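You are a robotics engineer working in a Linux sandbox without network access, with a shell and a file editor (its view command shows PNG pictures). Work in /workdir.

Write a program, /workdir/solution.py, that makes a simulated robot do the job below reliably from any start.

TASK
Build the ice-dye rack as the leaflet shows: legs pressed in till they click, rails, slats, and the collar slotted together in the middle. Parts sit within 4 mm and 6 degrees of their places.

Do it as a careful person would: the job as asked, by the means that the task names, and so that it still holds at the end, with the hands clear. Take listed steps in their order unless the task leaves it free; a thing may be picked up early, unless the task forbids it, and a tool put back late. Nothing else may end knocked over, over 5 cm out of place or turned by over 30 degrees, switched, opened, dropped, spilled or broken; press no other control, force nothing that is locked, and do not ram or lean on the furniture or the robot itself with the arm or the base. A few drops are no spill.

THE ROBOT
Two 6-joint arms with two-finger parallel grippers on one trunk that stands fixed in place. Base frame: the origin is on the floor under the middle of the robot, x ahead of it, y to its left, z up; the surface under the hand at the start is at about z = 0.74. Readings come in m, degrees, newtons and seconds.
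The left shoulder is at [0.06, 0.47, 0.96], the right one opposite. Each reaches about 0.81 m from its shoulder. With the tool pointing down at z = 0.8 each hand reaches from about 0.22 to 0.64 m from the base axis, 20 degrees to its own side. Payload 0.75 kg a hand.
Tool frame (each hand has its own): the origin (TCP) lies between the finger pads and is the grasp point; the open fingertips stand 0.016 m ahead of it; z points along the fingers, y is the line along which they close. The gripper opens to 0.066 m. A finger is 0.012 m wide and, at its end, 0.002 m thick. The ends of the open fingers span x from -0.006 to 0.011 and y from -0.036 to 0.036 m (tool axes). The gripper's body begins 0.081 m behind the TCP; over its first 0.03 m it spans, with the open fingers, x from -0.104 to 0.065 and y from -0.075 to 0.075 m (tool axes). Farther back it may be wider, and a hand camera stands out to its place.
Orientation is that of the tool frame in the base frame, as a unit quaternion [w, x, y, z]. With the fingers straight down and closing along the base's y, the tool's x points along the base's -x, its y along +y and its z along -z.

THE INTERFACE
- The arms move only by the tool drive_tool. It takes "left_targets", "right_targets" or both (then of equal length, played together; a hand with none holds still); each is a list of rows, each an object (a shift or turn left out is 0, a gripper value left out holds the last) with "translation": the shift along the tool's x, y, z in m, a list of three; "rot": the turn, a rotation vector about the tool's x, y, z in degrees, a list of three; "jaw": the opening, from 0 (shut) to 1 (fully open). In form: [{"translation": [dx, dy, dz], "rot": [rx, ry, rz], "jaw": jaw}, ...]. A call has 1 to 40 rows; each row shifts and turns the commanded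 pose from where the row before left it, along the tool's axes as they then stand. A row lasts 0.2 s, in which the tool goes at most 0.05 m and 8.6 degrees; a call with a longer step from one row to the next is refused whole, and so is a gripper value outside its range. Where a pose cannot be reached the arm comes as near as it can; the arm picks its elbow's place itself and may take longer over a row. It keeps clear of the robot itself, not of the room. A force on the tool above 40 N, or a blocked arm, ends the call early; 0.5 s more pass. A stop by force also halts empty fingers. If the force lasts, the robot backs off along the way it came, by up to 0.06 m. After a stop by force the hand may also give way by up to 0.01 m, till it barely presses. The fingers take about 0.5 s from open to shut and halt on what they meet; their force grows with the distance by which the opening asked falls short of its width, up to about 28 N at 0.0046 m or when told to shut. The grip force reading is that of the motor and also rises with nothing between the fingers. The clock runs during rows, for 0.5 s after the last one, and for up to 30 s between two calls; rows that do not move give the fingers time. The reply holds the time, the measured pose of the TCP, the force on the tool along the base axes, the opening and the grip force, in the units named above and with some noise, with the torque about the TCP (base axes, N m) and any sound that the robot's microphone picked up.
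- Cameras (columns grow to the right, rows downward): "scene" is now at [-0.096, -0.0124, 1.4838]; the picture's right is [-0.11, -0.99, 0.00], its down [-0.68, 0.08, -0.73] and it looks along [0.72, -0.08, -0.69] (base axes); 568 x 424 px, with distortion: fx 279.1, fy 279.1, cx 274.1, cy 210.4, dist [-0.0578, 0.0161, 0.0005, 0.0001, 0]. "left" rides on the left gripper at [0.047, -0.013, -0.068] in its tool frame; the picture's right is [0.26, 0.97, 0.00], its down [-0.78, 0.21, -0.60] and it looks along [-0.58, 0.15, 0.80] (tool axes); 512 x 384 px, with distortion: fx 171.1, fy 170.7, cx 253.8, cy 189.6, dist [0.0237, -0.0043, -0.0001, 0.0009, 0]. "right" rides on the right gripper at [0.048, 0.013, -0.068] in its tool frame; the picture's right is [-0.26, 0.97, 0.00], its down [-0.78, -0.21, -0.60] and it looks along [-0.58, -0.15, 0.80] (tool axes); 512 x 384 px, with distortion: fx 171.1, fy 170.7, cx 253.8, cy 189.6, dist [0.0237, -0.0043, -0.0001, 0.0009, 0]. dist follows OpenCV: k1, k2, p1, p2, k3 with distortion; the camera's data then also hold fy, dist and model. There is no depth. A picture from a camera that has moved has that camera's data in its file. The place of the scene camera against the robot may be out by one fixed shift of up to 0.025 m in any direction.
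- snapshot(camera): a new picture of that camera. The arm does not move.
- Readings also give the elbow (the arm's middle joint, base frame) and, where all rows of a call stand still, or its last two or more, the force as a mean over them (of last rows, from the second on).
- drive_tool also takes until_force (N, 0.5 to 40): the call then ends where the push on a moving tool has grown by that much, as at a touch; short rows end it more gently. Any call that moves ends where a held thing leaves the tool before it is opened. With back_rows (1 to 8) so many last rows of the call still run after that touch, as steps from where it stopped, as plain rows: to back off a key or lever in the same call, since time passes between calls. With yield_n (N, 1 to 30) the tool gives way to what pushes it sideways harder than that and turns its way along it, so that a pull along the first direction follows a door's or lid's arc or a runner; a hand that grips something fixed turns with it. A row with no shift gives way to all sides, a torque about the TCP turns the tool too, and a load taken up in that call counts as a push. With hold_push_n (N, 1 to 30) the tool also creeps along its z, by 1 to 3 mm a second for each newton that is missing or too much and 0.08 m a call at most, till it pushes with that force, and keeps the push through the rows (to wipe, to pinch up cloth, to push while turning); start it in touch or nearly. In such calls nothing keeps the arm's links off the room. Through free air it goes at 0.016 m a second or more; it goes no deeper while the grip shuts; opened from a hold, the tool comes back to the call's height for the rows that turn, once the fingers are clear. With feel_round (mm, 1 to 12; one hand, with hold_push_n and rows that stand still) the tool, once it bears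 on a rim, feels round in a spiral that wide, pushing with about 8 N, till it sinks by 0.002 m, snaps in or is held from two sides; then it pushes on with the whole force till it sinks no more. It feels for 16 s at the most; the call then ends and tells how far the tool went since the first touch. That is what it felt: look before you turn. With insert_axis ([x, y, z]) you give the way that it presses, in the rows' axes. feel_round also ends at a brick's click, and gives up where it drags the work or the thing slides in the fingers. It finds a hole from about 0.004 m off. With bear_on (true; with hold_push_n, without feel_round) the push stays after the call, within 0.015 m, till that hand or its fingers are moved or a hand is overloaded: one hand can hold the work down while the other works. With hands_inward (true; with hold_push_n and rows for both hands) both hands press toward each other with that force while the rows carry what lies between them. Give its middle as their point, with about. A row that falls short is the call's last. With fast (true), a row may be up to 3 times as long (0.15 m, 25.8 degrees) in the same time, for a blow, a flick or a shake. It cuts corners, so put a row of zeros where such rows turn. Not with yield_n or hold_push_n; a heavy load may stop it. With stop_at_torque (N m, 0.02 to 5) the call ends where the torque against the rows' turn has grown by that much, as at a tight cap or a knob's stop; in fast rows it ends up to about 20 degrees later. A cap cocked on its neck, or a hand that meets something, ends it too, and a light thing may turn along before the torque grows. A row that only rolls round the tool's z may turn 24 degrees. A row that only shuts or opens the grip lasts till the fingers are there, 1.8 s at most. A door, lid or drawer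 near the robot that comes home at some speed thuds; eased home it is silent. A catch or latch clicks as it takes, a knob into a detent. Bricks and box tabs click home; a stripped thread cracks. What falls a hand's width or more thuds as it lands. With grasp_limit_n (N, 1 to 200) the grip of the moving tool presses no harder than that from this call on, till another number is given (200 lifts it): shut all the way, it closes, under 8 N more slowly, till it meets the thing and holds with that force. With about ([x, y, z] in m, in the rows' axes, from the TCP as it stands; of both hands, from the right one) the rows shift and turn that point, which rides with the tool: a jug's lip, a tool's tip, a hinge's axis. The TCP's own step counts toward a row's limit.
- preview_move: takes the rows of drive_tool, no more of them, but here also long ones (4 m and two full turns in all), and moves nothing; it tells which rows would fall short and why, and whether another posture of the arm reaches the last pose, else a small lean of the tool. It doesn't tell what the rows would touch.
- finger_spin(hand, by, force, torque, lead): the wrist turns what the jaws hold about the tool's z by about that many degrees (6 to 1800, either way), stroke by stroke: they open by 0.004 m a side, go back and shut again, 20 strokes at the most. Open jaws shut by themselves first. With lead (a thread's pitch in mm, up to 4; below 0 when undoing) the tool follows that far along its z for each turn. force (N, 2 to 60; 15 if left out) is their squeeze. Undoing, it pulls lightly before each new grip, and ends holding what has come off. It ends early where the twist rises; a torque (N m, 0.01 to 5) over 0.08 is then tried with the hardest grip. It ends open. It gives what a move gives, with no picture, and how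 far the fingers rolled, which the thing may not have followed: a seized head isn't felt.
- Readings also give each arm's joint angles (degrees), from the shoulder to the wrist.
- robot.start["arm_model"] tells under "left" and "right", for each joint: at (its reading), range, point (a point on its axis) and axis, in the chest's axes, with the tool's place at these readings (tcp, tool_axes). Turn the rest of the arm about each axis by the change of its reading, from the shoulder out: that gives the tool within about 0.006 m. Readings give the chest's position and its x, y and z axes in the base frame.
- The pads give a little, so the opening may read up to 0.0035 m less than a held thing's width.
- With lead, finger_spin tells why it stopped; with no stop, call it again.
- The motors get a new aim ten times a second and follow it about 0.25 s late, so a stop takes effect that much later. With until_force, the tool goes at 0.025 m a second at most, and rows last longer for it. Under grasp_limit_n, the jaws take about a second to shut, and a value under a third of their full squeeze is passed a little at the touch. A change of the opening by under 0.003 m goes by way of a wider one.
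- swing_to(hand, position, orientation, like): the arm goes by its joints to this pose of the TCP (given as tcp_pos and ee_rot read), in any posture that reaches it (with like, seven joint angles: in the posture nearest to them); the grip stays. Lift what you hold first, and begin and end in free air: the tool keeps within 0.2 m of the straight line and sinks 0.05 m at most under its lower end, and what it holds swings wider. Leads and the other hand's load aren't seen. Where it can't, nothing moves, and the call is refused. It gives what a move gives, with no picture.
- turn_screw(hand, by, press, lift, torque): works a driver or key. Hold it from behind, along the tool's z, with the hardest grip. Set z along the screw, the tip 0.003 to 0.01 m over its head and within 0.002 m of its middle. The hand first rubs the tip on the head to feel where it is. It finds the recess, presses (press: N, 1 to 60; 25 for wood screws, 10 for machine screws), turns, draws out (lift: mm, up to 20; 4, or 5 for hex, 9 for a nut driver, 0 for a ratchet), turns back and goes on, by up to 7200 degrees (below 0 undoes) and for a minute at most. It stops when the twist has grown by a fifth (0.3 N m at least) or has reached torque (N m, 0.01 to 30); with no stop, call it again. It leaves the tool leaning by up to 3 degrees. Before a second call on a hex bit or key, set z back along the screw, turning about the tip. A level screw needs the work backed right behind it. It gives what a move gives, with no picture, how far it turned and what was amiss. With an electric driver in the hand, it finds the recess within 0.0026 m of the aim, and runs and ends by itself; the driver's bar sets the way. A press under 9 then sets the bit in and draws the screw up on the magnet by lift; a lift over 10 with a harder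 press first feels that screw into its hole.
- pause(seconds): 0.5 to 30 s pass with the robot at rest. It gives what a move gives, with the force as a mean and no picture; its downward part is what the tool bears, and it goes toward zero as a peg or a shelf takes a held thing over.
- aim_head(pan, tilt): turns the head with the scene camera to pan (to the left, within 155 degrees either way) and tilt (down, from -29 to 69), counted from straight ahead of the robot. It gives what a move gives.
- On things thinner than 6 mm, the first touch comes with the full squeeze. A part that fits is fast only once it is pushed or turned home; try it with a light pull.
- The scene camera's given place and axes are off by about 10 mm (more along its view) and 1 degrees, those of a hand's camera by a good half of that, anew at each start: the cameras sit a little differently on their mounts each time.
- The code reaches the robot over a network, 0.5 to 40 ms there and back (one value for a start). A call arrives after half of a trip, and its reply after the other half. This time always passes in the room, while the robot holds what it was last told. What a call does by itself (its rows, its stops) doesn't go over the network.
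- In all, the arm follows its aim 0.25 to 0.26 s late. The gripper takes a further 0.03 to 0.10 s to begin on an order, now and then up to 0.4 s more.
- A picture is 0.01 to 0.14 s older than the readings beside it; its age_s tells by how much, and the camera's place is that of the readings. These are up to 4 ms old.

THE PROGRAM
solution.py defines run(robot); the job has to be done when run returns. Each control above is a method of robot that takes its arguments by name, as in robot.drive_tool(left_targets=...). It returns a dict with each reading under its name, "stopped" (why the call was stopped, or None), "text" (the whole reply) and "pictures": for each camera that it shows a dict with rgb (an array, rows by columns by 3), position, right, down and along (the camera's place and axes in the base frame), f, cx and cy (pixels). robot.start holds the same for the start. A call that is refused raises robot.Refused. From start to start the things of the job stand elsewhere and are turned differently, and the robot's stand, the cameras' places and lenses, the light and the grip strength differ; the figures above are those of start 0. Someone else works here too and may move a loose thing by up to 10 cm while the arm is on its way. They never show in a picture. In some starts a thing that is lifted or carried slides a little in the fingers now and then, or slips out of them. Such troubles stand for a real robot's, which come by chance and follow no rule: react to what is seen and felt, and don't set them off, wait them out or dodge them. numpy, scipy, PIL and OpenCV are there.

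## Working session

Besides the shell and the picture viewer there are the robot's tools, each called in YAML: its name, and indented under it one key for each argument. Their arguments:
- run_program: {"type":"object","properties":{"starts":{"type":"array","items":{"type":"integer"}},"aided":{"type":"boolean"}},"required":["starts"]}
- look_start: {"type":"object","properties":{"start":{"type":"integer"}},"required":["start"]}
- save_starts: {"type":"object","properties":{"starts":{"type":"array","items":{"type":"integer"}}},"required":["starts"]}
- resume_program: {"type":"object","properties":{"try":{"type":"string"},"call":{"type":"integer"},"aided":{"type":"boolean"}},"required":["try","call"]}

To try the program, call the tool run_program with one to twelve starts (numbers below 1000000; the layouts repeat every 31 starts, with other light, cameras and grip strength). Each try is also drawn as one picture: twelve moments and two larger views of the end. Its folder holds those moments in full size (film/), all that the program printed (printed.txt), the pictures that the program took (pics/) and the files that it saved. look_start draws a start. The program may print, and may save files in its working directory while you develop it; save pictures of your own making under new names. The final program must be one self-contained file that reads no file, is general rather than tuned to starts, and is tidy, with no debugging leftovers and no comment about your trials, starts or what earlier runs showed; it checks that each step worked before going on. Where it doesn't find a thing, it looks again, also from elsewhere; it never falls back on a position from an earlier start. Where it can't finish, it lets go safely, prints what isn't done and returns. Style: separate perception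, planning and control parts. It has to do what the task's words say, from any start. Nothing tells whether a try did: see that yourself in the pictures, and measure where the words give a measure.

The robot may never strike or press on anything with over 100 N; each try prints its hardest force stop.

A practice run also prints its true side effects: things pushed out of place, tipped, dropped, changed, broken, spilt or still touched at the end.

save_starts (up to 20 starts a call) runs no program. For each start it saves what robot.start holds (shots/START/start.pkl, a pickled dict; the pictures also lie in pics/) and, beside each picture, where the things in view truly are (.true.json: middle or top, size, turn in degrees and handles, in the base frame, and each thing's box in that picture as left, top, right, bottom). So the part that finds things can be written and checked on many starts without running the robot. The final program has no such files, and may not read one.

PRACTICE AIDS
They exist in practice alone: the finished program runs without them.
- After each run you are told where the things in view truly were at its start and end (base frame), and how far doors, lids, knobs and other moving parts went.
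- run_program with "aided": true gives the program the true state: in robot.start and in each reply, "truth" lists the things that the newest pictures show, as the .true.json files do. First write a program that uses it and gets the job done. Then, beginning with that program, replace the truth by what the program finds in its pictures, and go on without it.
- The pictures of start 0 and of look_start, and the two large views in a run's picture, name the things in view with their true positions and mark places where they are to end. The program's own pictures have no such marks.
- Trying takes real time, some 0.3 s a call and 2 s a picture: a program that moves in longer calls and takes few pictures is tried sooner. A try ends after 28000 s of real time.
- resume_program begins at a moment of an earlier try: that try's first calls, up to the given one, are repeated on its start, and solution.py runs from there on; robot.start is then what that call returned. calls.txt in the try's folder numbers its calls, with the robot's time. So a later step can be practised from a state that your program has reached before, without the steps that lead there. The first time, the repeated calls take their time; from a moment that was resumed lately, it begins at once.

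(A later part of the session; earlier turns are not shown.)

```bash
cd /workdir && cat src/i_skills.py
```

```text
# ======================================================================================
# Control, part 2: taking, handing over, lowering and letting go
# ======================================================================================
def tool_pose(hand, x, y, z, inward=0, pitch=0):
    """A pose on the hand's own side, with the fingers turned inward and pitched forward from straight down."""
    side = 1 if hand == 'left' else -1
    return pose((x, side * y, z), rot(EZ * -side * inward * DEG) @ rot(EY * -pitch * DEG) @ TOOL_DOWN)


def differs(A, B, shift, turn):
    """Whether two poses differ by more than so many mm or degrees."""
    change = difference(A, B)
    return norm(change[:3]) > shift * MM or norm(change[3:]) > turn * DEG


class Approach:
    """A hand's way to a goal. tool(level) is its pose level short of the goal; points() ride with the tool.

    The soft joints are most exact in small steps that all go one way, so it never steps back.
    An upward force of more than TOUCH newtons is more than their friction accounts for.
    """
    TOUCH = 5.0

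    def __init__(self, motion, hand, tool, points):
        self.motion, self.hand, self.tool, self.points = motion, hand, tool, points
        self.level, self.up = 0.0, unit((tool(1) - tool(0.5))[:3, 3])

    def _offsets(self):
        return apply(self.motion.belief.pose(self.hand), self.points()) - apply(self.tool(self.level), self.points())

    def height(self):
        return self.level + float((self._offsets() @ self.up).mean())

    def beside(self):
        return float(np.linalg.norm(cross(self._offsets(), self.up), axis=1).max())

    def jump(self, level, opening=None):
        self.level = level
        self.motion.line(self.hand, self.tool(level), opening, rest=1)

    def creep(self, low, step=3 * MM, slack=np.inf):
        """Steps on to the level low, and till the hand is within slack of it. Returns False at a touch."""
        stalls = 0
        while stalls < 5 and (self.level > low or self.height() > low + slack):
            height = self.height()
            self.level = min(self.level, max(low, min(self.level, height) - step, height - step - 4 * MM))
            self.motion.steer(self.hand, self.tool(self.level))
            if self.motion.upthrust(self.hand) * self.up[2] > self.TOUCH:
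                return False
            stalls = stalls + 1 if self.height() > height - 0.5 * MM else 0
        return True

    def settle(self, tolerance, tries=3):
        """Steers on the spot till the hand is in line."""
        for _ in range(tries):
            if self.beside() > tolerance:
                self.level = min(self.level, self.height())
                self.motion.steer(self.hand, self.tool(self.level))
        return self.beside() <= tolerance


class Skills:
    PARKED = (0.40, 0.398, 1.0, 12)
    PUSHES = {'leg': (4, 7, 10, 13, 16, 19), 'rail': (3,), 'slat': (), 'long wall': (), 'short wall': (2, 4)}

    def __init__(self, belief, eyes, planner, motion):
        self.belief, self.eyes, self.planner, self.motion = belief, eyes, planner, motion
        self.grasp = None

    # ---- moving --------------------------------------------------------------------
    def travel(self, hand, T, opening=None, rest=1):
        self.motion.anchor(hand)
        self.motion.forget_trim(hand)
        self.motion.follow({hand: self.planner.route(hand, self.motion.joints(hand, T))}, opening, rest)
        self.motion.anchor(hand)

    def park(self, *hands):
        for hand in sorted(hands, key=lambda hand: -self.belief.pose(hand)[2, 3]):
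            T = tool_pose(hand, *self.PARKED)
            if differs(self.belief.pose(hand), T, 40, 25):
                self.travel(hand, T, rest=0)

    def visit(self, hand, T):
        """Takes an open hand to a place to look from."""
        self.park(OTHER[hand])
        self.travel(hand, T, FULL_OPENING, rest=2)

    def lift(self, hand, height, pace=0.015):
        self.motion.forget_trim(hand)
        self.motion.line(hand, shifted(self.belief.pose(hand), EZ * height), pace=pace)

    def recover(self):
        """After a stop: sees what is still held, frees the other fingers, and lifts low hands clear."""
        belief = self.belief
        self.motion.rest(HANDS[0], 3)
        part = belief.held()
        holder = part.parent if part and self.still_held(part) else None
        for hand in sorted(HANDS, key=lambda hand: hand == holder):
            if hand != holder:
                self.motion.grip(hand, belief.gap[hand] / MM + 12)
            if belief.pose(hand)[2, 3] < 0.93:
                self.lift(hand, 0.06)

    # ---- taking --------------------------------------------------------------------
    def take(self, part, way):
        """Closes a hand on the part, looking twice on the way. Fails if the part isn't as the plan had it."""
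        belief, motion, hand = self.belief, self.motion, way.hand
        planned = belief.pose(part)

        def tool(gap):
            return way.backed_off(belief.pose(part), gap)

        def as_planned():
            self.eyes.look(hand, part)
            return not part.lost and not differs(belief.pose(part), planned, 12, 10)

        wide = next((o for o in (FULL_OPENING, 48) if o > way.opening and self.planner.room(tool(0.06), o, part) > 8 * MM), way.opening)
        self.travel(hand, tool(0.07), wide)
        if not as_planned():
            return False
        approach = Approach(motion, hand, tool, lambda: [EZ * 0.012])
        approach.jump(0.026, way.opening)
        if as_planned():
            if approach.creep(0.014, 6 * MM):
                approach.settle((way.opening - way.grasp.width) * MM / 5)
                approach.creep(0, 5 * MM, slack=2.5 * MM)
            if -4.5 * MM < approach.height() < SHORTFALL[part.kind] and approach.beside() < 4.5 * MM:
                excess = motion.grip(hand, 0) - way.grasp.width
                if -5 < excess < 2:
                    return True
                motion.grip(hand, way.opening)
                if excess < 0 and part.parent not in HANDS:
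                    belief.mislay(part)
            belief.loosen(part, belief.wander(part))
            self.planner.mishaps[part, way.grasp] += 0.7
        motion.forget_trim(hand)
        motion.line(hand, way.backed_off(planned, 0.07))
        return False

    def hold(self, part, way):
        """The closed fingers centre and square the part; along them it stays as it was."""
        belief, grasp = self.belief, way.grasp
        change = difference(inv(belief.pose(way.hand)) @ way.backed_off(belief.pose(part), 0), np.eye(4))
        local = nudged(np.eye(4), change * (1, 0, 1, 0, 1, 0)) @ inv(way.symmetry @ grasp.T)
        arm, unsure = lever(local[:3, 3]), 1 if grasp.start is grasp.T else 2.5
        doubt = spread(np.array([1.0, 0.2, unsure]), np.array([0.5, 1.5 * unsure, 0.3]))
        belief.put(part, local, arm @ doubt @ arm.T, way.hand)
        part.seat = None
        self.grasp = Grasp(inv(local), way.symmetry[:3, :3] @ grasp.approach, grasp.width, slacks=grasp.slacks)

    def holding(self, part):
        """The held part as a source for the planner."""
        self.grasp.T = self.grasp.start = inv(part.local)
        return [Held(part.parent, self.grasp)]

    def still_held(self, part):
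        """Whether the fingers still stand on the part; if not, it counts as lost below the hand."""
        if part.parent in HANDS and self.belief.gap[part.parent] / MM < self.grasp.width - 5:
            self.belief.mislay(part)
        return part.parent in HANDS

    def pick_up(self, part, way):
        self.park(OTHER[way.hand])
        if not self.take(part, way):
            return False
        self.hold(part, way)
        self.lift(way.hand, 0.06, pace=0.012)
        return self.still_held(part)

    def hand_over(self, part, plan):
        belief, motion, giver, grasp = self.belief, self.motion, part.parent, self.grasp
        self.travel(giver, plan.meeting @ inv(part.local))
        motion.steer(giver, plan.meeting @ inv(part.local), rest=2)
        belief.loosen(part, 0.1 * belief.wander(part))
        self.eyes.look(giver, part)
        if self.still_held(part) and self.take(part, plan.taker):
            away = -belief.pose(part)[:3, :3] @ grasp.approach
            self.hold(part, plan.taker)
            motion.grip(giver, grasp.width + grasp.slacks[0][0])
            motion.forget_trim(giver)
            motion.line(giver, shifted(belief.pose(giver), away * 0.06))
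            self.park(giver)
        else:
            self.planner.mishaps[part, plan.taker.grasp] += 0.3
            self.park(plan.taker.hand)

    def drag_pan(self, plan):
        """Pinches the pan's rim and slides the pan over the board."""
        belief, motion, pan, hand = self.belief, self.motion, self.belief.pan, plan.pick.hand
        self.park(OTHER[hand])
        if not self.take(pan, plan.pick):
            return
        start, way = belief.pose(hand), (plan.seat.T - belief.pose(pan))[:3, 3] * (1, 1, 0)
        with contextlib.suppress(Stopped):
            motion.line(hand, shifted(start, way + EZ * MM), pace=0.006, rest=1)
        motion.relax(hand)
        belief.shift(pan, shifted(belief.pose(pan), (belief.pose(hand) - start)[:3, 3] * (1, 1, 0)))
        belief.loosen(pan, belief.wander(pan))
        motion.grip(hand, plan.pick.opening)
        self.lift(hand, 0.09)

    # ---- placing -------------------------------------------------------------------
    def way_down(self, part, way, seat, offset=np.zeros(6)):
        """The held part's way into a seat. Once it is guided, it takes what guides it along to the right place."""
        def tool(height):
            T = blend(self.belief.pose(seat.base) @ seat.T, self.planner.goal(seat), ramp(height, 4 * MM, 11 * MM))
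            return nudged(T @ way.symmetry, offset + np.r_[EZ * height, 0, 0, 0]) @ inv(part.local)

        return Approach(self.motion, way.hand, tool, lambda: apply(part.local, part.shape.corners))

    def lower(self, part, way, seat, offset):
        """Lines the part up over its seat and lets it down. If it doesn't get home, it is lifted clear again."""
        belief, motion, hand = self.belief, self.motion, way.hand
        approach = self.way_down(part, way, seat, offset)
        hover = approach.tool(seat.entry + HOVER)
        self.travel(hand, hover)
        belief.loosen(part, 0.1 * belief.wander(part))
        self.eyes.look(hand, belief.pan, part)
        if not self.still_held(part) or belief.pan.lost or differs(approach.tool(seat.entry + HOVER), hover, 25, 8):
            return False
        approach.jump(seat.entry + 0.021)
        if not seat.base:
            approach.creep(0, 6 * MM, slack=2 * MM)
            return self.still_held(part)
        self.eyes.look(hand, belief.pan)
        with contextlib.suppress(Stopped):
            if (self.fit if seat.entry else self.stand)(part, seat, approach):
                return self.still_held(part)
        motion.relax(hand)
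        self.lift(hand, seat.entry + 0.015 - approach.height(), pace=0.008)
        return False

    def stand(self, part, seat, approach):
        """Brings a part that nothing guides down onto its place; a few times over, if it comes out beside it."""
        for tolerance in np.array([0.9, 1.1, 1.3, 2.0]) * MM:
            if approach.creep(4 * MM):
                approach.settle(tolerance, 2)
                approach.creep(MM, slack=2 * MM)
            if approach.beside() < tolerance or approach.height() > 5 * MM:
                break
            if tolerance < 2 * MM:
                approach.jump(0.016)
        return approach.height() < 5 * MM and approach.beside() < 2.5 * MM

    def fit(self, part, seat, approach):
        """Lets a part down into what guides it, and home. Returns whether it got there."""
        self.motion.sounds.clear()
        if approach.creep(seat.entry + 3 * MM):
            if not approach.settle(1.3 * MM) and not approach.settle(3 * MM, 1):
                return False
            free = approach.creep(3 * MM)
            if part.kind == 'leg' and approach.height() < seat.guided:
                approach.jump(-2 * MM)
            elif free:
                approach.settle(1.5 * MM, 2)
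                approach.creep(-1.5 * MM, slack=2.7 * MM)
        return self.press(part, seat, approach)

    def press(self, part, seat, approach):
        """Pushes a part harder and harder, as far as its kind allows, till it is home: a leg, till it clicks."""
        def home(slack):
            return 'snap' in self.motion.sounds if part.kind == 'leg' else approach.height() < slack

        for force in self.PUSHES[part.kind]:
            if home(3 * MM) or (force > 7 and approach.height() > seat.guided):
                break
            self.motion.bear(part.parent, force, self.belief.pose(part)[:3, 3])
        return home(3.5 * MM if part.kind == 'rail' else seat.guided)

    def ease_in(self, part, way, seat):
        """Takes a part that sits nearly right and slides it into place. Returns how it is held, or None."""
        self.park(OTHER[way.hand])
        if self.take(part, way):
            symmetry = inv(seat.T) @ seat.nearest(inv(self.belief.pose(seat.base)) @ self.belief.pose(part))
            self.hold(part, way)
            way = Way(way.hand, self.grasp, symmetry, 0.0, way.opening)
            approach = self.way_down(part, way, seat)
            approach.level = approach.height()
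            with contextlib.suppress(Stopped):
                approach.creep(MM)
                approach.settle(0.9 * MM, 6)
                self.press(part, seat, approach)
            return way

    def release(self, part, way, seat):
        """Lets go, draws the hand up, and looks whether the part has settled where it should."""
        belief, motion, hand = self.belief, self.motion, way.hand
        motion.relax(hand)
        belief.attach(part, seat.base)
        belief.loosen(part, 0.1 * belief.wander(part))
        belief.loosen(belief.pan, 0.02 * belief.wander(belief.pan))
        if seat.base:
            part.seat = seat
            belief.pin(part, seat.base, seat.nearest(part.local), seat.grip())
        motion.grip(hand, way.opening)
        self.lift(hand, 0.06)
        motion.follow({hand: []}, FULL_OPENING, rest=2)
        return self.eyes.look(hand, belief.pan, part)

    def let_go(self, part):
        """The last resort for a part with no place to go: it is lowered where the hand parks, and let go of."""
        hand = part.parent
        self.park(hand)
        bodies = (part.shape, part.local), (make_gripper(66), np.eye(4))
        with contextlib.suppress(Stopped):
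            for _ in range(20):
                gap = min(self.planner.gap_to_things(shape, self.belief.pose(hand) @ T, [], 0.06) for shape, T in bodies)
                if gap < 0.012:
                    break
                self.lift(hand, 0.008 - gap)
        self.motion.grip(hand, FULL_OPENING)
        self.belief.mislay(part)
        self.lift(hand, 0.08)
```

```bash
cd /workdir && cat src/h_control.py && cat src/z_debug.py
```

```text
# ======================================================================================
# Control, part 1: soft joints, with friction fed forward and the rest corrected from the readings
# ======================================================================================
FULL_OPENING = 66.0


class Stopped(Exception):
    """The robot ended a move early."""


class Motion:
    """Drives the hands to true poses. Openings are in mm."""
    SAG = np.array([0, 0.18, 0.12, 0, 0.3, 0]) * DEG
    FRICTION, LOADED_FRICTION = np.array([[0.15, 0.5, 0.38, 0.17, 0.2, 0.15], [0, 0.08, 0, 0, 0, 0]]) * DEG
    MOST_STEPS = 80
    STIFFNESS = np.array([43, 265, 227, 10.4, 37, 10.4])

    def __init__(self, robot, belief):
        self.robot, self.belief = robot, belief
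        self.sounds, self.pops = [], []
        self.reply = robot.start
        self.aim = {hand: read_pose(robot.start, hand) for hand in HANDS}
        self.steps = dict.fromkeys(HANDS, np.inf)
        self.goal = dict(belief.q)
        self.side = {hand: np.zeros(6) for hand in HANDS}
        self.trim = {hand: np.zeros(6) for hand in HANDS}

    def _rows_to(self, hand, extra=0.0):
        """Rows that take the command to where it brings the joints to their goal, and extra beyond."""
        arm, load = self.belief.arms[hand], np.zeros(6)
        load[arm.PITCHES] = arm.load(self.goal[hand])
        lag = (self.FRICTION + self.LOADED_FRICTION * np.abs(load)) * self.side[hand] - self.SAG * load + self.trim[hand]
        start, end, rows = self.aim[hand], arm.forward(self.goal[hand] + lag + extra), []
        span = difference(end, start)
        count = max(1, math.ceil(max(norm(span[:3]) / 0.048, norm(span[3:]) / (8.4 * DEG))))
        self.steps[hand] += count
        for i in range(count):
            reached = blend(start, end, (i + 1) / count)
            step, self.aim[hand] = inv(self.aim[hand]) @ reached, reached
            rows.append({'translation': step[:3, 3].tolist(), 'rot': (rotvec(step[:3, :3]) / DEG).tolist()})
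        return rows

    def _rows_along(self, hand, path, pace):
        """Rows through a list of joint readings, at about pace metres a row."""
        arm, rows = self.belief.arms[hand], []
        for q in path:
            poses = [arm.forward(between) for between in np.linspace(self.goal[hand], q, 4)]
            spans = [difference(b, a) for a, b in zip(poses, poses[1:])]
            count = max(1, math.ceil(3 * max(max(norm(s[:3]) / pace, norm(s[3:]) / (7.5 * DEG)) for s in spans)))
            for between in np.linspace(self.goal[hand], q, count + 1)[1:]:
                self.side[hand] = (self.side[hand] + (between - self.goal[hand]) / (0.5 * DEG)).clip(-1, 1)
                self.goal[hand] = between
                rows += self._rows_to(hand)
        return rows

    def send(self, rows):
        """Plays each hand's rows."""
        count = max(map(len, rows.values()))
        for first in range(0, count, 40):
            targets = {hand + '_targets': (own + [{}] * count)[first:min(count, first + 40)] for hand, own in rows.items()}
            self._heed(self.robot.drive_tool(**targets), rows)

    def _heed(self, reply, hands):
        """Takes in the reply to a move. After one that ended early, the commands stand about where the hands are."""
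        self.reply = reply
        self.belief.read(reply)
        heard = re.findall(r'\w+', str(reply.get('heard', '')))
        self.sounds += heard
        if 'pop' in heard:
            self.pops.append(min((self.belief.pose(hand)[:3, 3] for hand in hands), key=lambda point: point[2]))
        trouble = reply['stopped'] or next((key for key in reply if 'out of reach' in key), None)
        if trouble:
            for hand in HANDS if reply['stopped'] else hands:
                self.aim[hand] = read_pose(reply, hand)
                self.steps[hand] = np.inf
                self._stand(hand)
            raise Stopped(trouble)

    def anchor(self, hand):
        """Rows are steps from a commanded pose that is never told. Now and then a swing in free air sets it anew."""
        if self.steps[hand] > self.MOST_STEPS or np.abs(self.goal[hand] - self.belief.q[hand]).max() > 3 * DEG:
            x, y, z, w = Rotation.from_matrix(self.aim[hand][:3, :3]).as_quat().tolist()
            with contextlib.suppress(self.robot.Refused):
                self._heed(self.robot.swing_to(hand=hand, position=self.aim[hand][:3, 3].tolist(), orientation=[w, x, y, z],
                                               like=list(self.reply[hand + '_joint angles'])), [hand])
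                self.steps[hand] = 0

    def _stand(self, hand):
        self.goal[hand], self.side[hand], self.trim[hand] = self.belief.q[hand], np.zeros(6), np.zeros(6)

    def follow(self, paths, opening=None, rest=1, pace=0.04):
        """Takes one hand or both through lists of joint readings."""
        rows = {hand: self._rows_along(hand, path, pace) + [{}] * rest for hand, path in paths.items()}
        if opening is not None:
            for own in rows.values():
                own[len(own) // 2] = dict(own[len(own) // 2], jaw=min(1.0, opening / FULL_OPENING))
        self.send(rows)

    def joints(self, hand, T):
        return self.belief.arms[hand].reading_for(T, self.belief.error(hand))

    def line(self, hand, T, opening=None, rest=0, pace=0.015):
        """A straight move."""
        start = self.belief.arms[hand].true_pose(self.goal[hand], self.belief.error(hand))[0]
        count = max(1, math.ceil(norm(T[:3, 3] - start[:3, 3]) / pace))
        self.follow({hand: [self.joints(hand, blend(start, T, (i + 1) / count)) for i in range(count)]}, opening, rest)

    def steer(self, hand, T, rest=0):
        """A short move that also makes up for half of what the joints missed of the last one."""
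        self.trim[hand] = (self.trim[hand] + 0.5 * (self.goal[hand] - self.belief.q[hand])).clip(-1.2 * DEG, 1.2 * DEG)
        self.line(hand, T, rest=rest)

    def upthrust(self, hand):
        return self.reply[hand + '_ft_force'][2]

    def forget_trim(self, hand):
        self.trim[hand] = np.zeros(6)

    def bear(self, hand, force, point):
        """Pushes straight down through a point with about force newtons, until the hand's next move."""
        _, axes, points = self.belief.arms[hand].chain(self.goal[hand] + self.belief.error(hand)[Arm.OFFSETS])
        self.send({hand: self._rows_to(hand, -force * cross(axes, point - points)[:, 2] / self.STIFFNESS) + [{}]})

    def relax(self, hand):
        """Takes the command back to where the hand is, so that it pushes nothing."""
        self._stand(hand)
        self.send({hand: self._rows_to(hand)})

    def grip(self, hand, opening):
        """Sets the fingers and returns the opening that they reach."""
        self.send({hand: [{'jaw': min(1.0, opening / FULL_OPENING)}]})
        return self.belief.gap[hand] / MM

    def rest(self, hand, rows=1):
        self.send({hand: [{}] * rows})


# ---------------- debug layer (never part of the final program) ----------------
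import pickle, time, os
np.set_printoptions(precision=1, suppress=True, linewidth=200)
KIND={'drip pan':'pan','notched rail':'rail','rack slat':'slat','rack leg':'leg','long collar wall':'long wall','short collar wall':'short wall'}
class Dbg:
    f=None; n=0; b=None; depth=0; truth=None; calls=[]; t=0
def say(*a):
    if Dbg.f is None: Dbg.f=open('debug.txt','w',buffering=1)
    print('%6.1f %4.0f'%(Dbg.t,time.process_time()),' '*Dbg.depth,*a,file=Dbg.f)
def name(x):
    if isinstance(x,Part): return '%s%d'%(x.kind[:2],(x.rows.start-66)//6)
    if isinstance(x,Way):
        G=x.grasp.T; return '%s[site %s%s lean %.0f open %.0f c%.1f]'%(x.hand[0],G[:3,3]*1000,'' if x.grasp.start is G else ' askew',math.degrees(math.asin(np.clip(cross(x.grasp.approach,G[:3,2])@G[:3,1],-1,1))),x.opening,x.cost)
    if isinstance(x,Seat): return 'seat(%s %.0f %.0f)'%(x.kind,*(x.T[:2,3]*1000))
    if isinstance(x,Plan): return 'plan c%.1f %s %s%s -> %s %s'%(x.cost,name(x.part),name(x.pick),' HANDOVER' if x.taker else '',name(x.place),name(x.seat))
    if hasattr(x,"matches"): return ""
    if isinstance(x,np.ndarray): return str(x[:3,3]*1000) if x.shape==(4,4) else str(x*1000)
    if isinstance(x,(tuple,list)): return '('+' '.join(map(name,x))+')'
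    if isinstance(x,float): return '%.4g'%x
    return '' if callable(x) else str(x)
def traced(cls,fn,quiet=False):
    if not hasattr(cls,fn): return
    orig=getattr(cls,fn)
    def wrapper(self,*a,**k):
        if not quiet: say('>',fn,*[name(x) for x in a])
        Dbg.depth+=1
        try: r=orig(self,*a,**k)
        finally: Dbg.depth-=1
        if r is not None or quiet: say('<',fn,*([name(x) for x in a] if quiet else []),'=',name(r))
        return r
    setattr(cls,fn,wrapper)
for fn in 'survey search rethink inspect confirm reseat review move deliver put_down unclick finish'.split(): traced(Builder,fn)
for fn in 'recover take hand_over drag_pan lower release let_go ease_in rake'.split(): traced(Skills,fn)
traced(Planner,'pan_place',True)
_accept=Builder.accept
def accept(self,part,seat,match):
    own=difference(self.belief.pose(part),self.belief.pose(seat.base)@seat.T); R=self.belief.pose(seat.base)[:3,:3]
    sh,tn=self.planner.off_seat(part,seat); say('ACCEPT?',name(part),R.T@own[:3]*1000,'%.1f mm %.1f deg'%(sh*1000,tn/DEG)); _accept(self,part,seat,match)
Builder.accept=accept
def _wrap_fit(fn):
    orig=getattr(Skills,fn)
    def w(self,part,seat,approach):
        r=None
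        try: r=orig(self,part,seat,approach); return r
        finally: say('DESCENDED',r,'h %.1f beside %.1f'%(approach.height()*1000,approach.beside()*1000),self.motion.sounds)
    setattr(Skills,fn,w)
_wrap_fit('fit'); _wrap_fit('stand')
_next=Builder.next_move
def next_move(self):
    if Dbg.t>CAP: say('TIME CAP'); return False
    try: return _next(self)
    except Stopped: raise
    except Exception:
        import traceback; say('STOPPED EXC',traceback.format_exc()); print('EXC',traceback.format_exc()[-600:]); raise
Builder.next_move=next_move
CAP=1500
_bear=Motion.bear
def bear(self,hand,force,point):
    a=self.belief.pose(hand); _bear(self,hand,force,point); say('bear',force,'moved',difference(self.belief.pose(hand),a)[:3]*1000,'F',np.array(self.reply[hand+'_ft_force']))
Motion.bear=bear
_finish=Builder.finish
def finish(self):
    _finish(self); dump()
    for p in self.belief.parts:
        if p.seat: say('END',name(p),name(p.seat),(p.local-p.seat.T)[:3,3]*1000)
Builder.finish=finish
traced(Motion,'grip',True)
_init=Builder.__init__
def init(self,robot):
    _init(self,robot); Dbg.b=self; os.makedirs('looks',exist_ok=True)
    pickle.dump({k:v for k,v in robot.start.items()},open('looks/start.pkl','wb'))
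Builder.__init__=init
def state(b):
    e,P,parts=b.errors.copy(),b.P.copy(),[dict(vars(p)) for p in b.parts]
    for d in parts:
        d.pop('shape'); d['parent']=b.parts.index(d['parent']) if isinstance(d['parent'],Part) else d['parent']
        d['seat']=d['seat'] and {k:v for k,v in vars(d['seat']).items() if k!='base'}
    return e,P.astype(np.float64),parts,dict(b.q),dict(b.gap),dict(b.seen_at)
_shoot=Eyes.shoot
def shoot(self,camera):
    r=self.robot.snapshot(camera=camera); Dbg.truth=r.get('truth'); return r['pictures'][camera]
Eyes.shoot=shoot
_study=Eyes.study
def study(self,camera,data,parts,search=()):
    b=self.belief; Dbg.n+=1
    ok,png=cv2.imencode('.png',np.asarray(data['rgb'],np.uint8))
    pickle.dump((state(b),camera,dict(data,rgb=png),[b.parts.index(p) for p in parts],list(search),Dbg.truth),open('looks/%03d.pkl'%Dbg.n,'wb'))
    before={p:inv(b.pose(camera))@b.pose(p) for p in parts if p.local is not None and camera in HANDS}
    v=_study(self,camera,data,parts,search); out=[]
    for p,m in v.matches.items():
        txt='%s:%.2f/%.1f%s'%(name(p),m.score,m.seen,'' if m.good else ' LOST' if p.lost else ' bad')
        if p in before and p in parts[:2]:
            d=difference(inv(b.pose(camera))@b.pose(p),before[p]); txt+=' d%s %s'%(d[:3]*1000,d[3:]/DEG)
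        out.append(txt)
    say('look',Dbg.n,camera,' '.join(out))
    return v
Eyes.study=study
_send=Motion.send
def send(self,rows):
    try: _send(self,rows)
    finally:
        rep=self.reply; Dbg.t=rep['t']
        Dbg.calls.append({k:v for k,v in rep.items() if k not in('truth','pictures','text')}|{'aim':dict(self.aim),'goal':dict(self.goal),'side':dict(self.side),'trim':dict(self.trim),'held':bool(self.belief.held()),'rows':{h:len(x) for h,x in rows.items()}})
        if rep['stopped']: say('STOPPED',rep['stopped'])
        if any('out of reach' in k for k in rep): say('STOPPED',rep['text'][:200].replace('\n',' '),[v for k,v in rep.items() if 'out of reach' in k])
        if rep.get('heard'): say('SOUND',repr(rep['heard']))
Motion.send=send
_anchor=Motion.anchor
def anchor(self,hand):
    r=self.reply; was=self.steps[hand]>self.MOST_STEPS; d=(self.goal[hand]-self.belief.q[hand])/DEG; _anchor(self,hand)
    if self.reply is not r or was: say('ANCHOR',hand,'adrift' if was else d,'refused' if self.reply is r else 'moved %s'%(difference(read_pose(self.reply,hand),read_pose(r,hand))[:3]*1000))
Motion.anchor=anchor
_steer=Motion.steer
def steer(self,hand,T,*a,**k):
    r=_steer(self,hand,T,*a,**k); d=difference(self.belief.pose(hand),T)
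    say('steer z%.1f err'%(T[2,3]*1000),d[:3]*1000,d[3:]/DEG,'F',np.array(self.reply[hand+'_ft_force'])); return r
Motion.steer=steer
def dump(): pickle.dump(Dbg.calls,open('calls.pkl','wb'))
```

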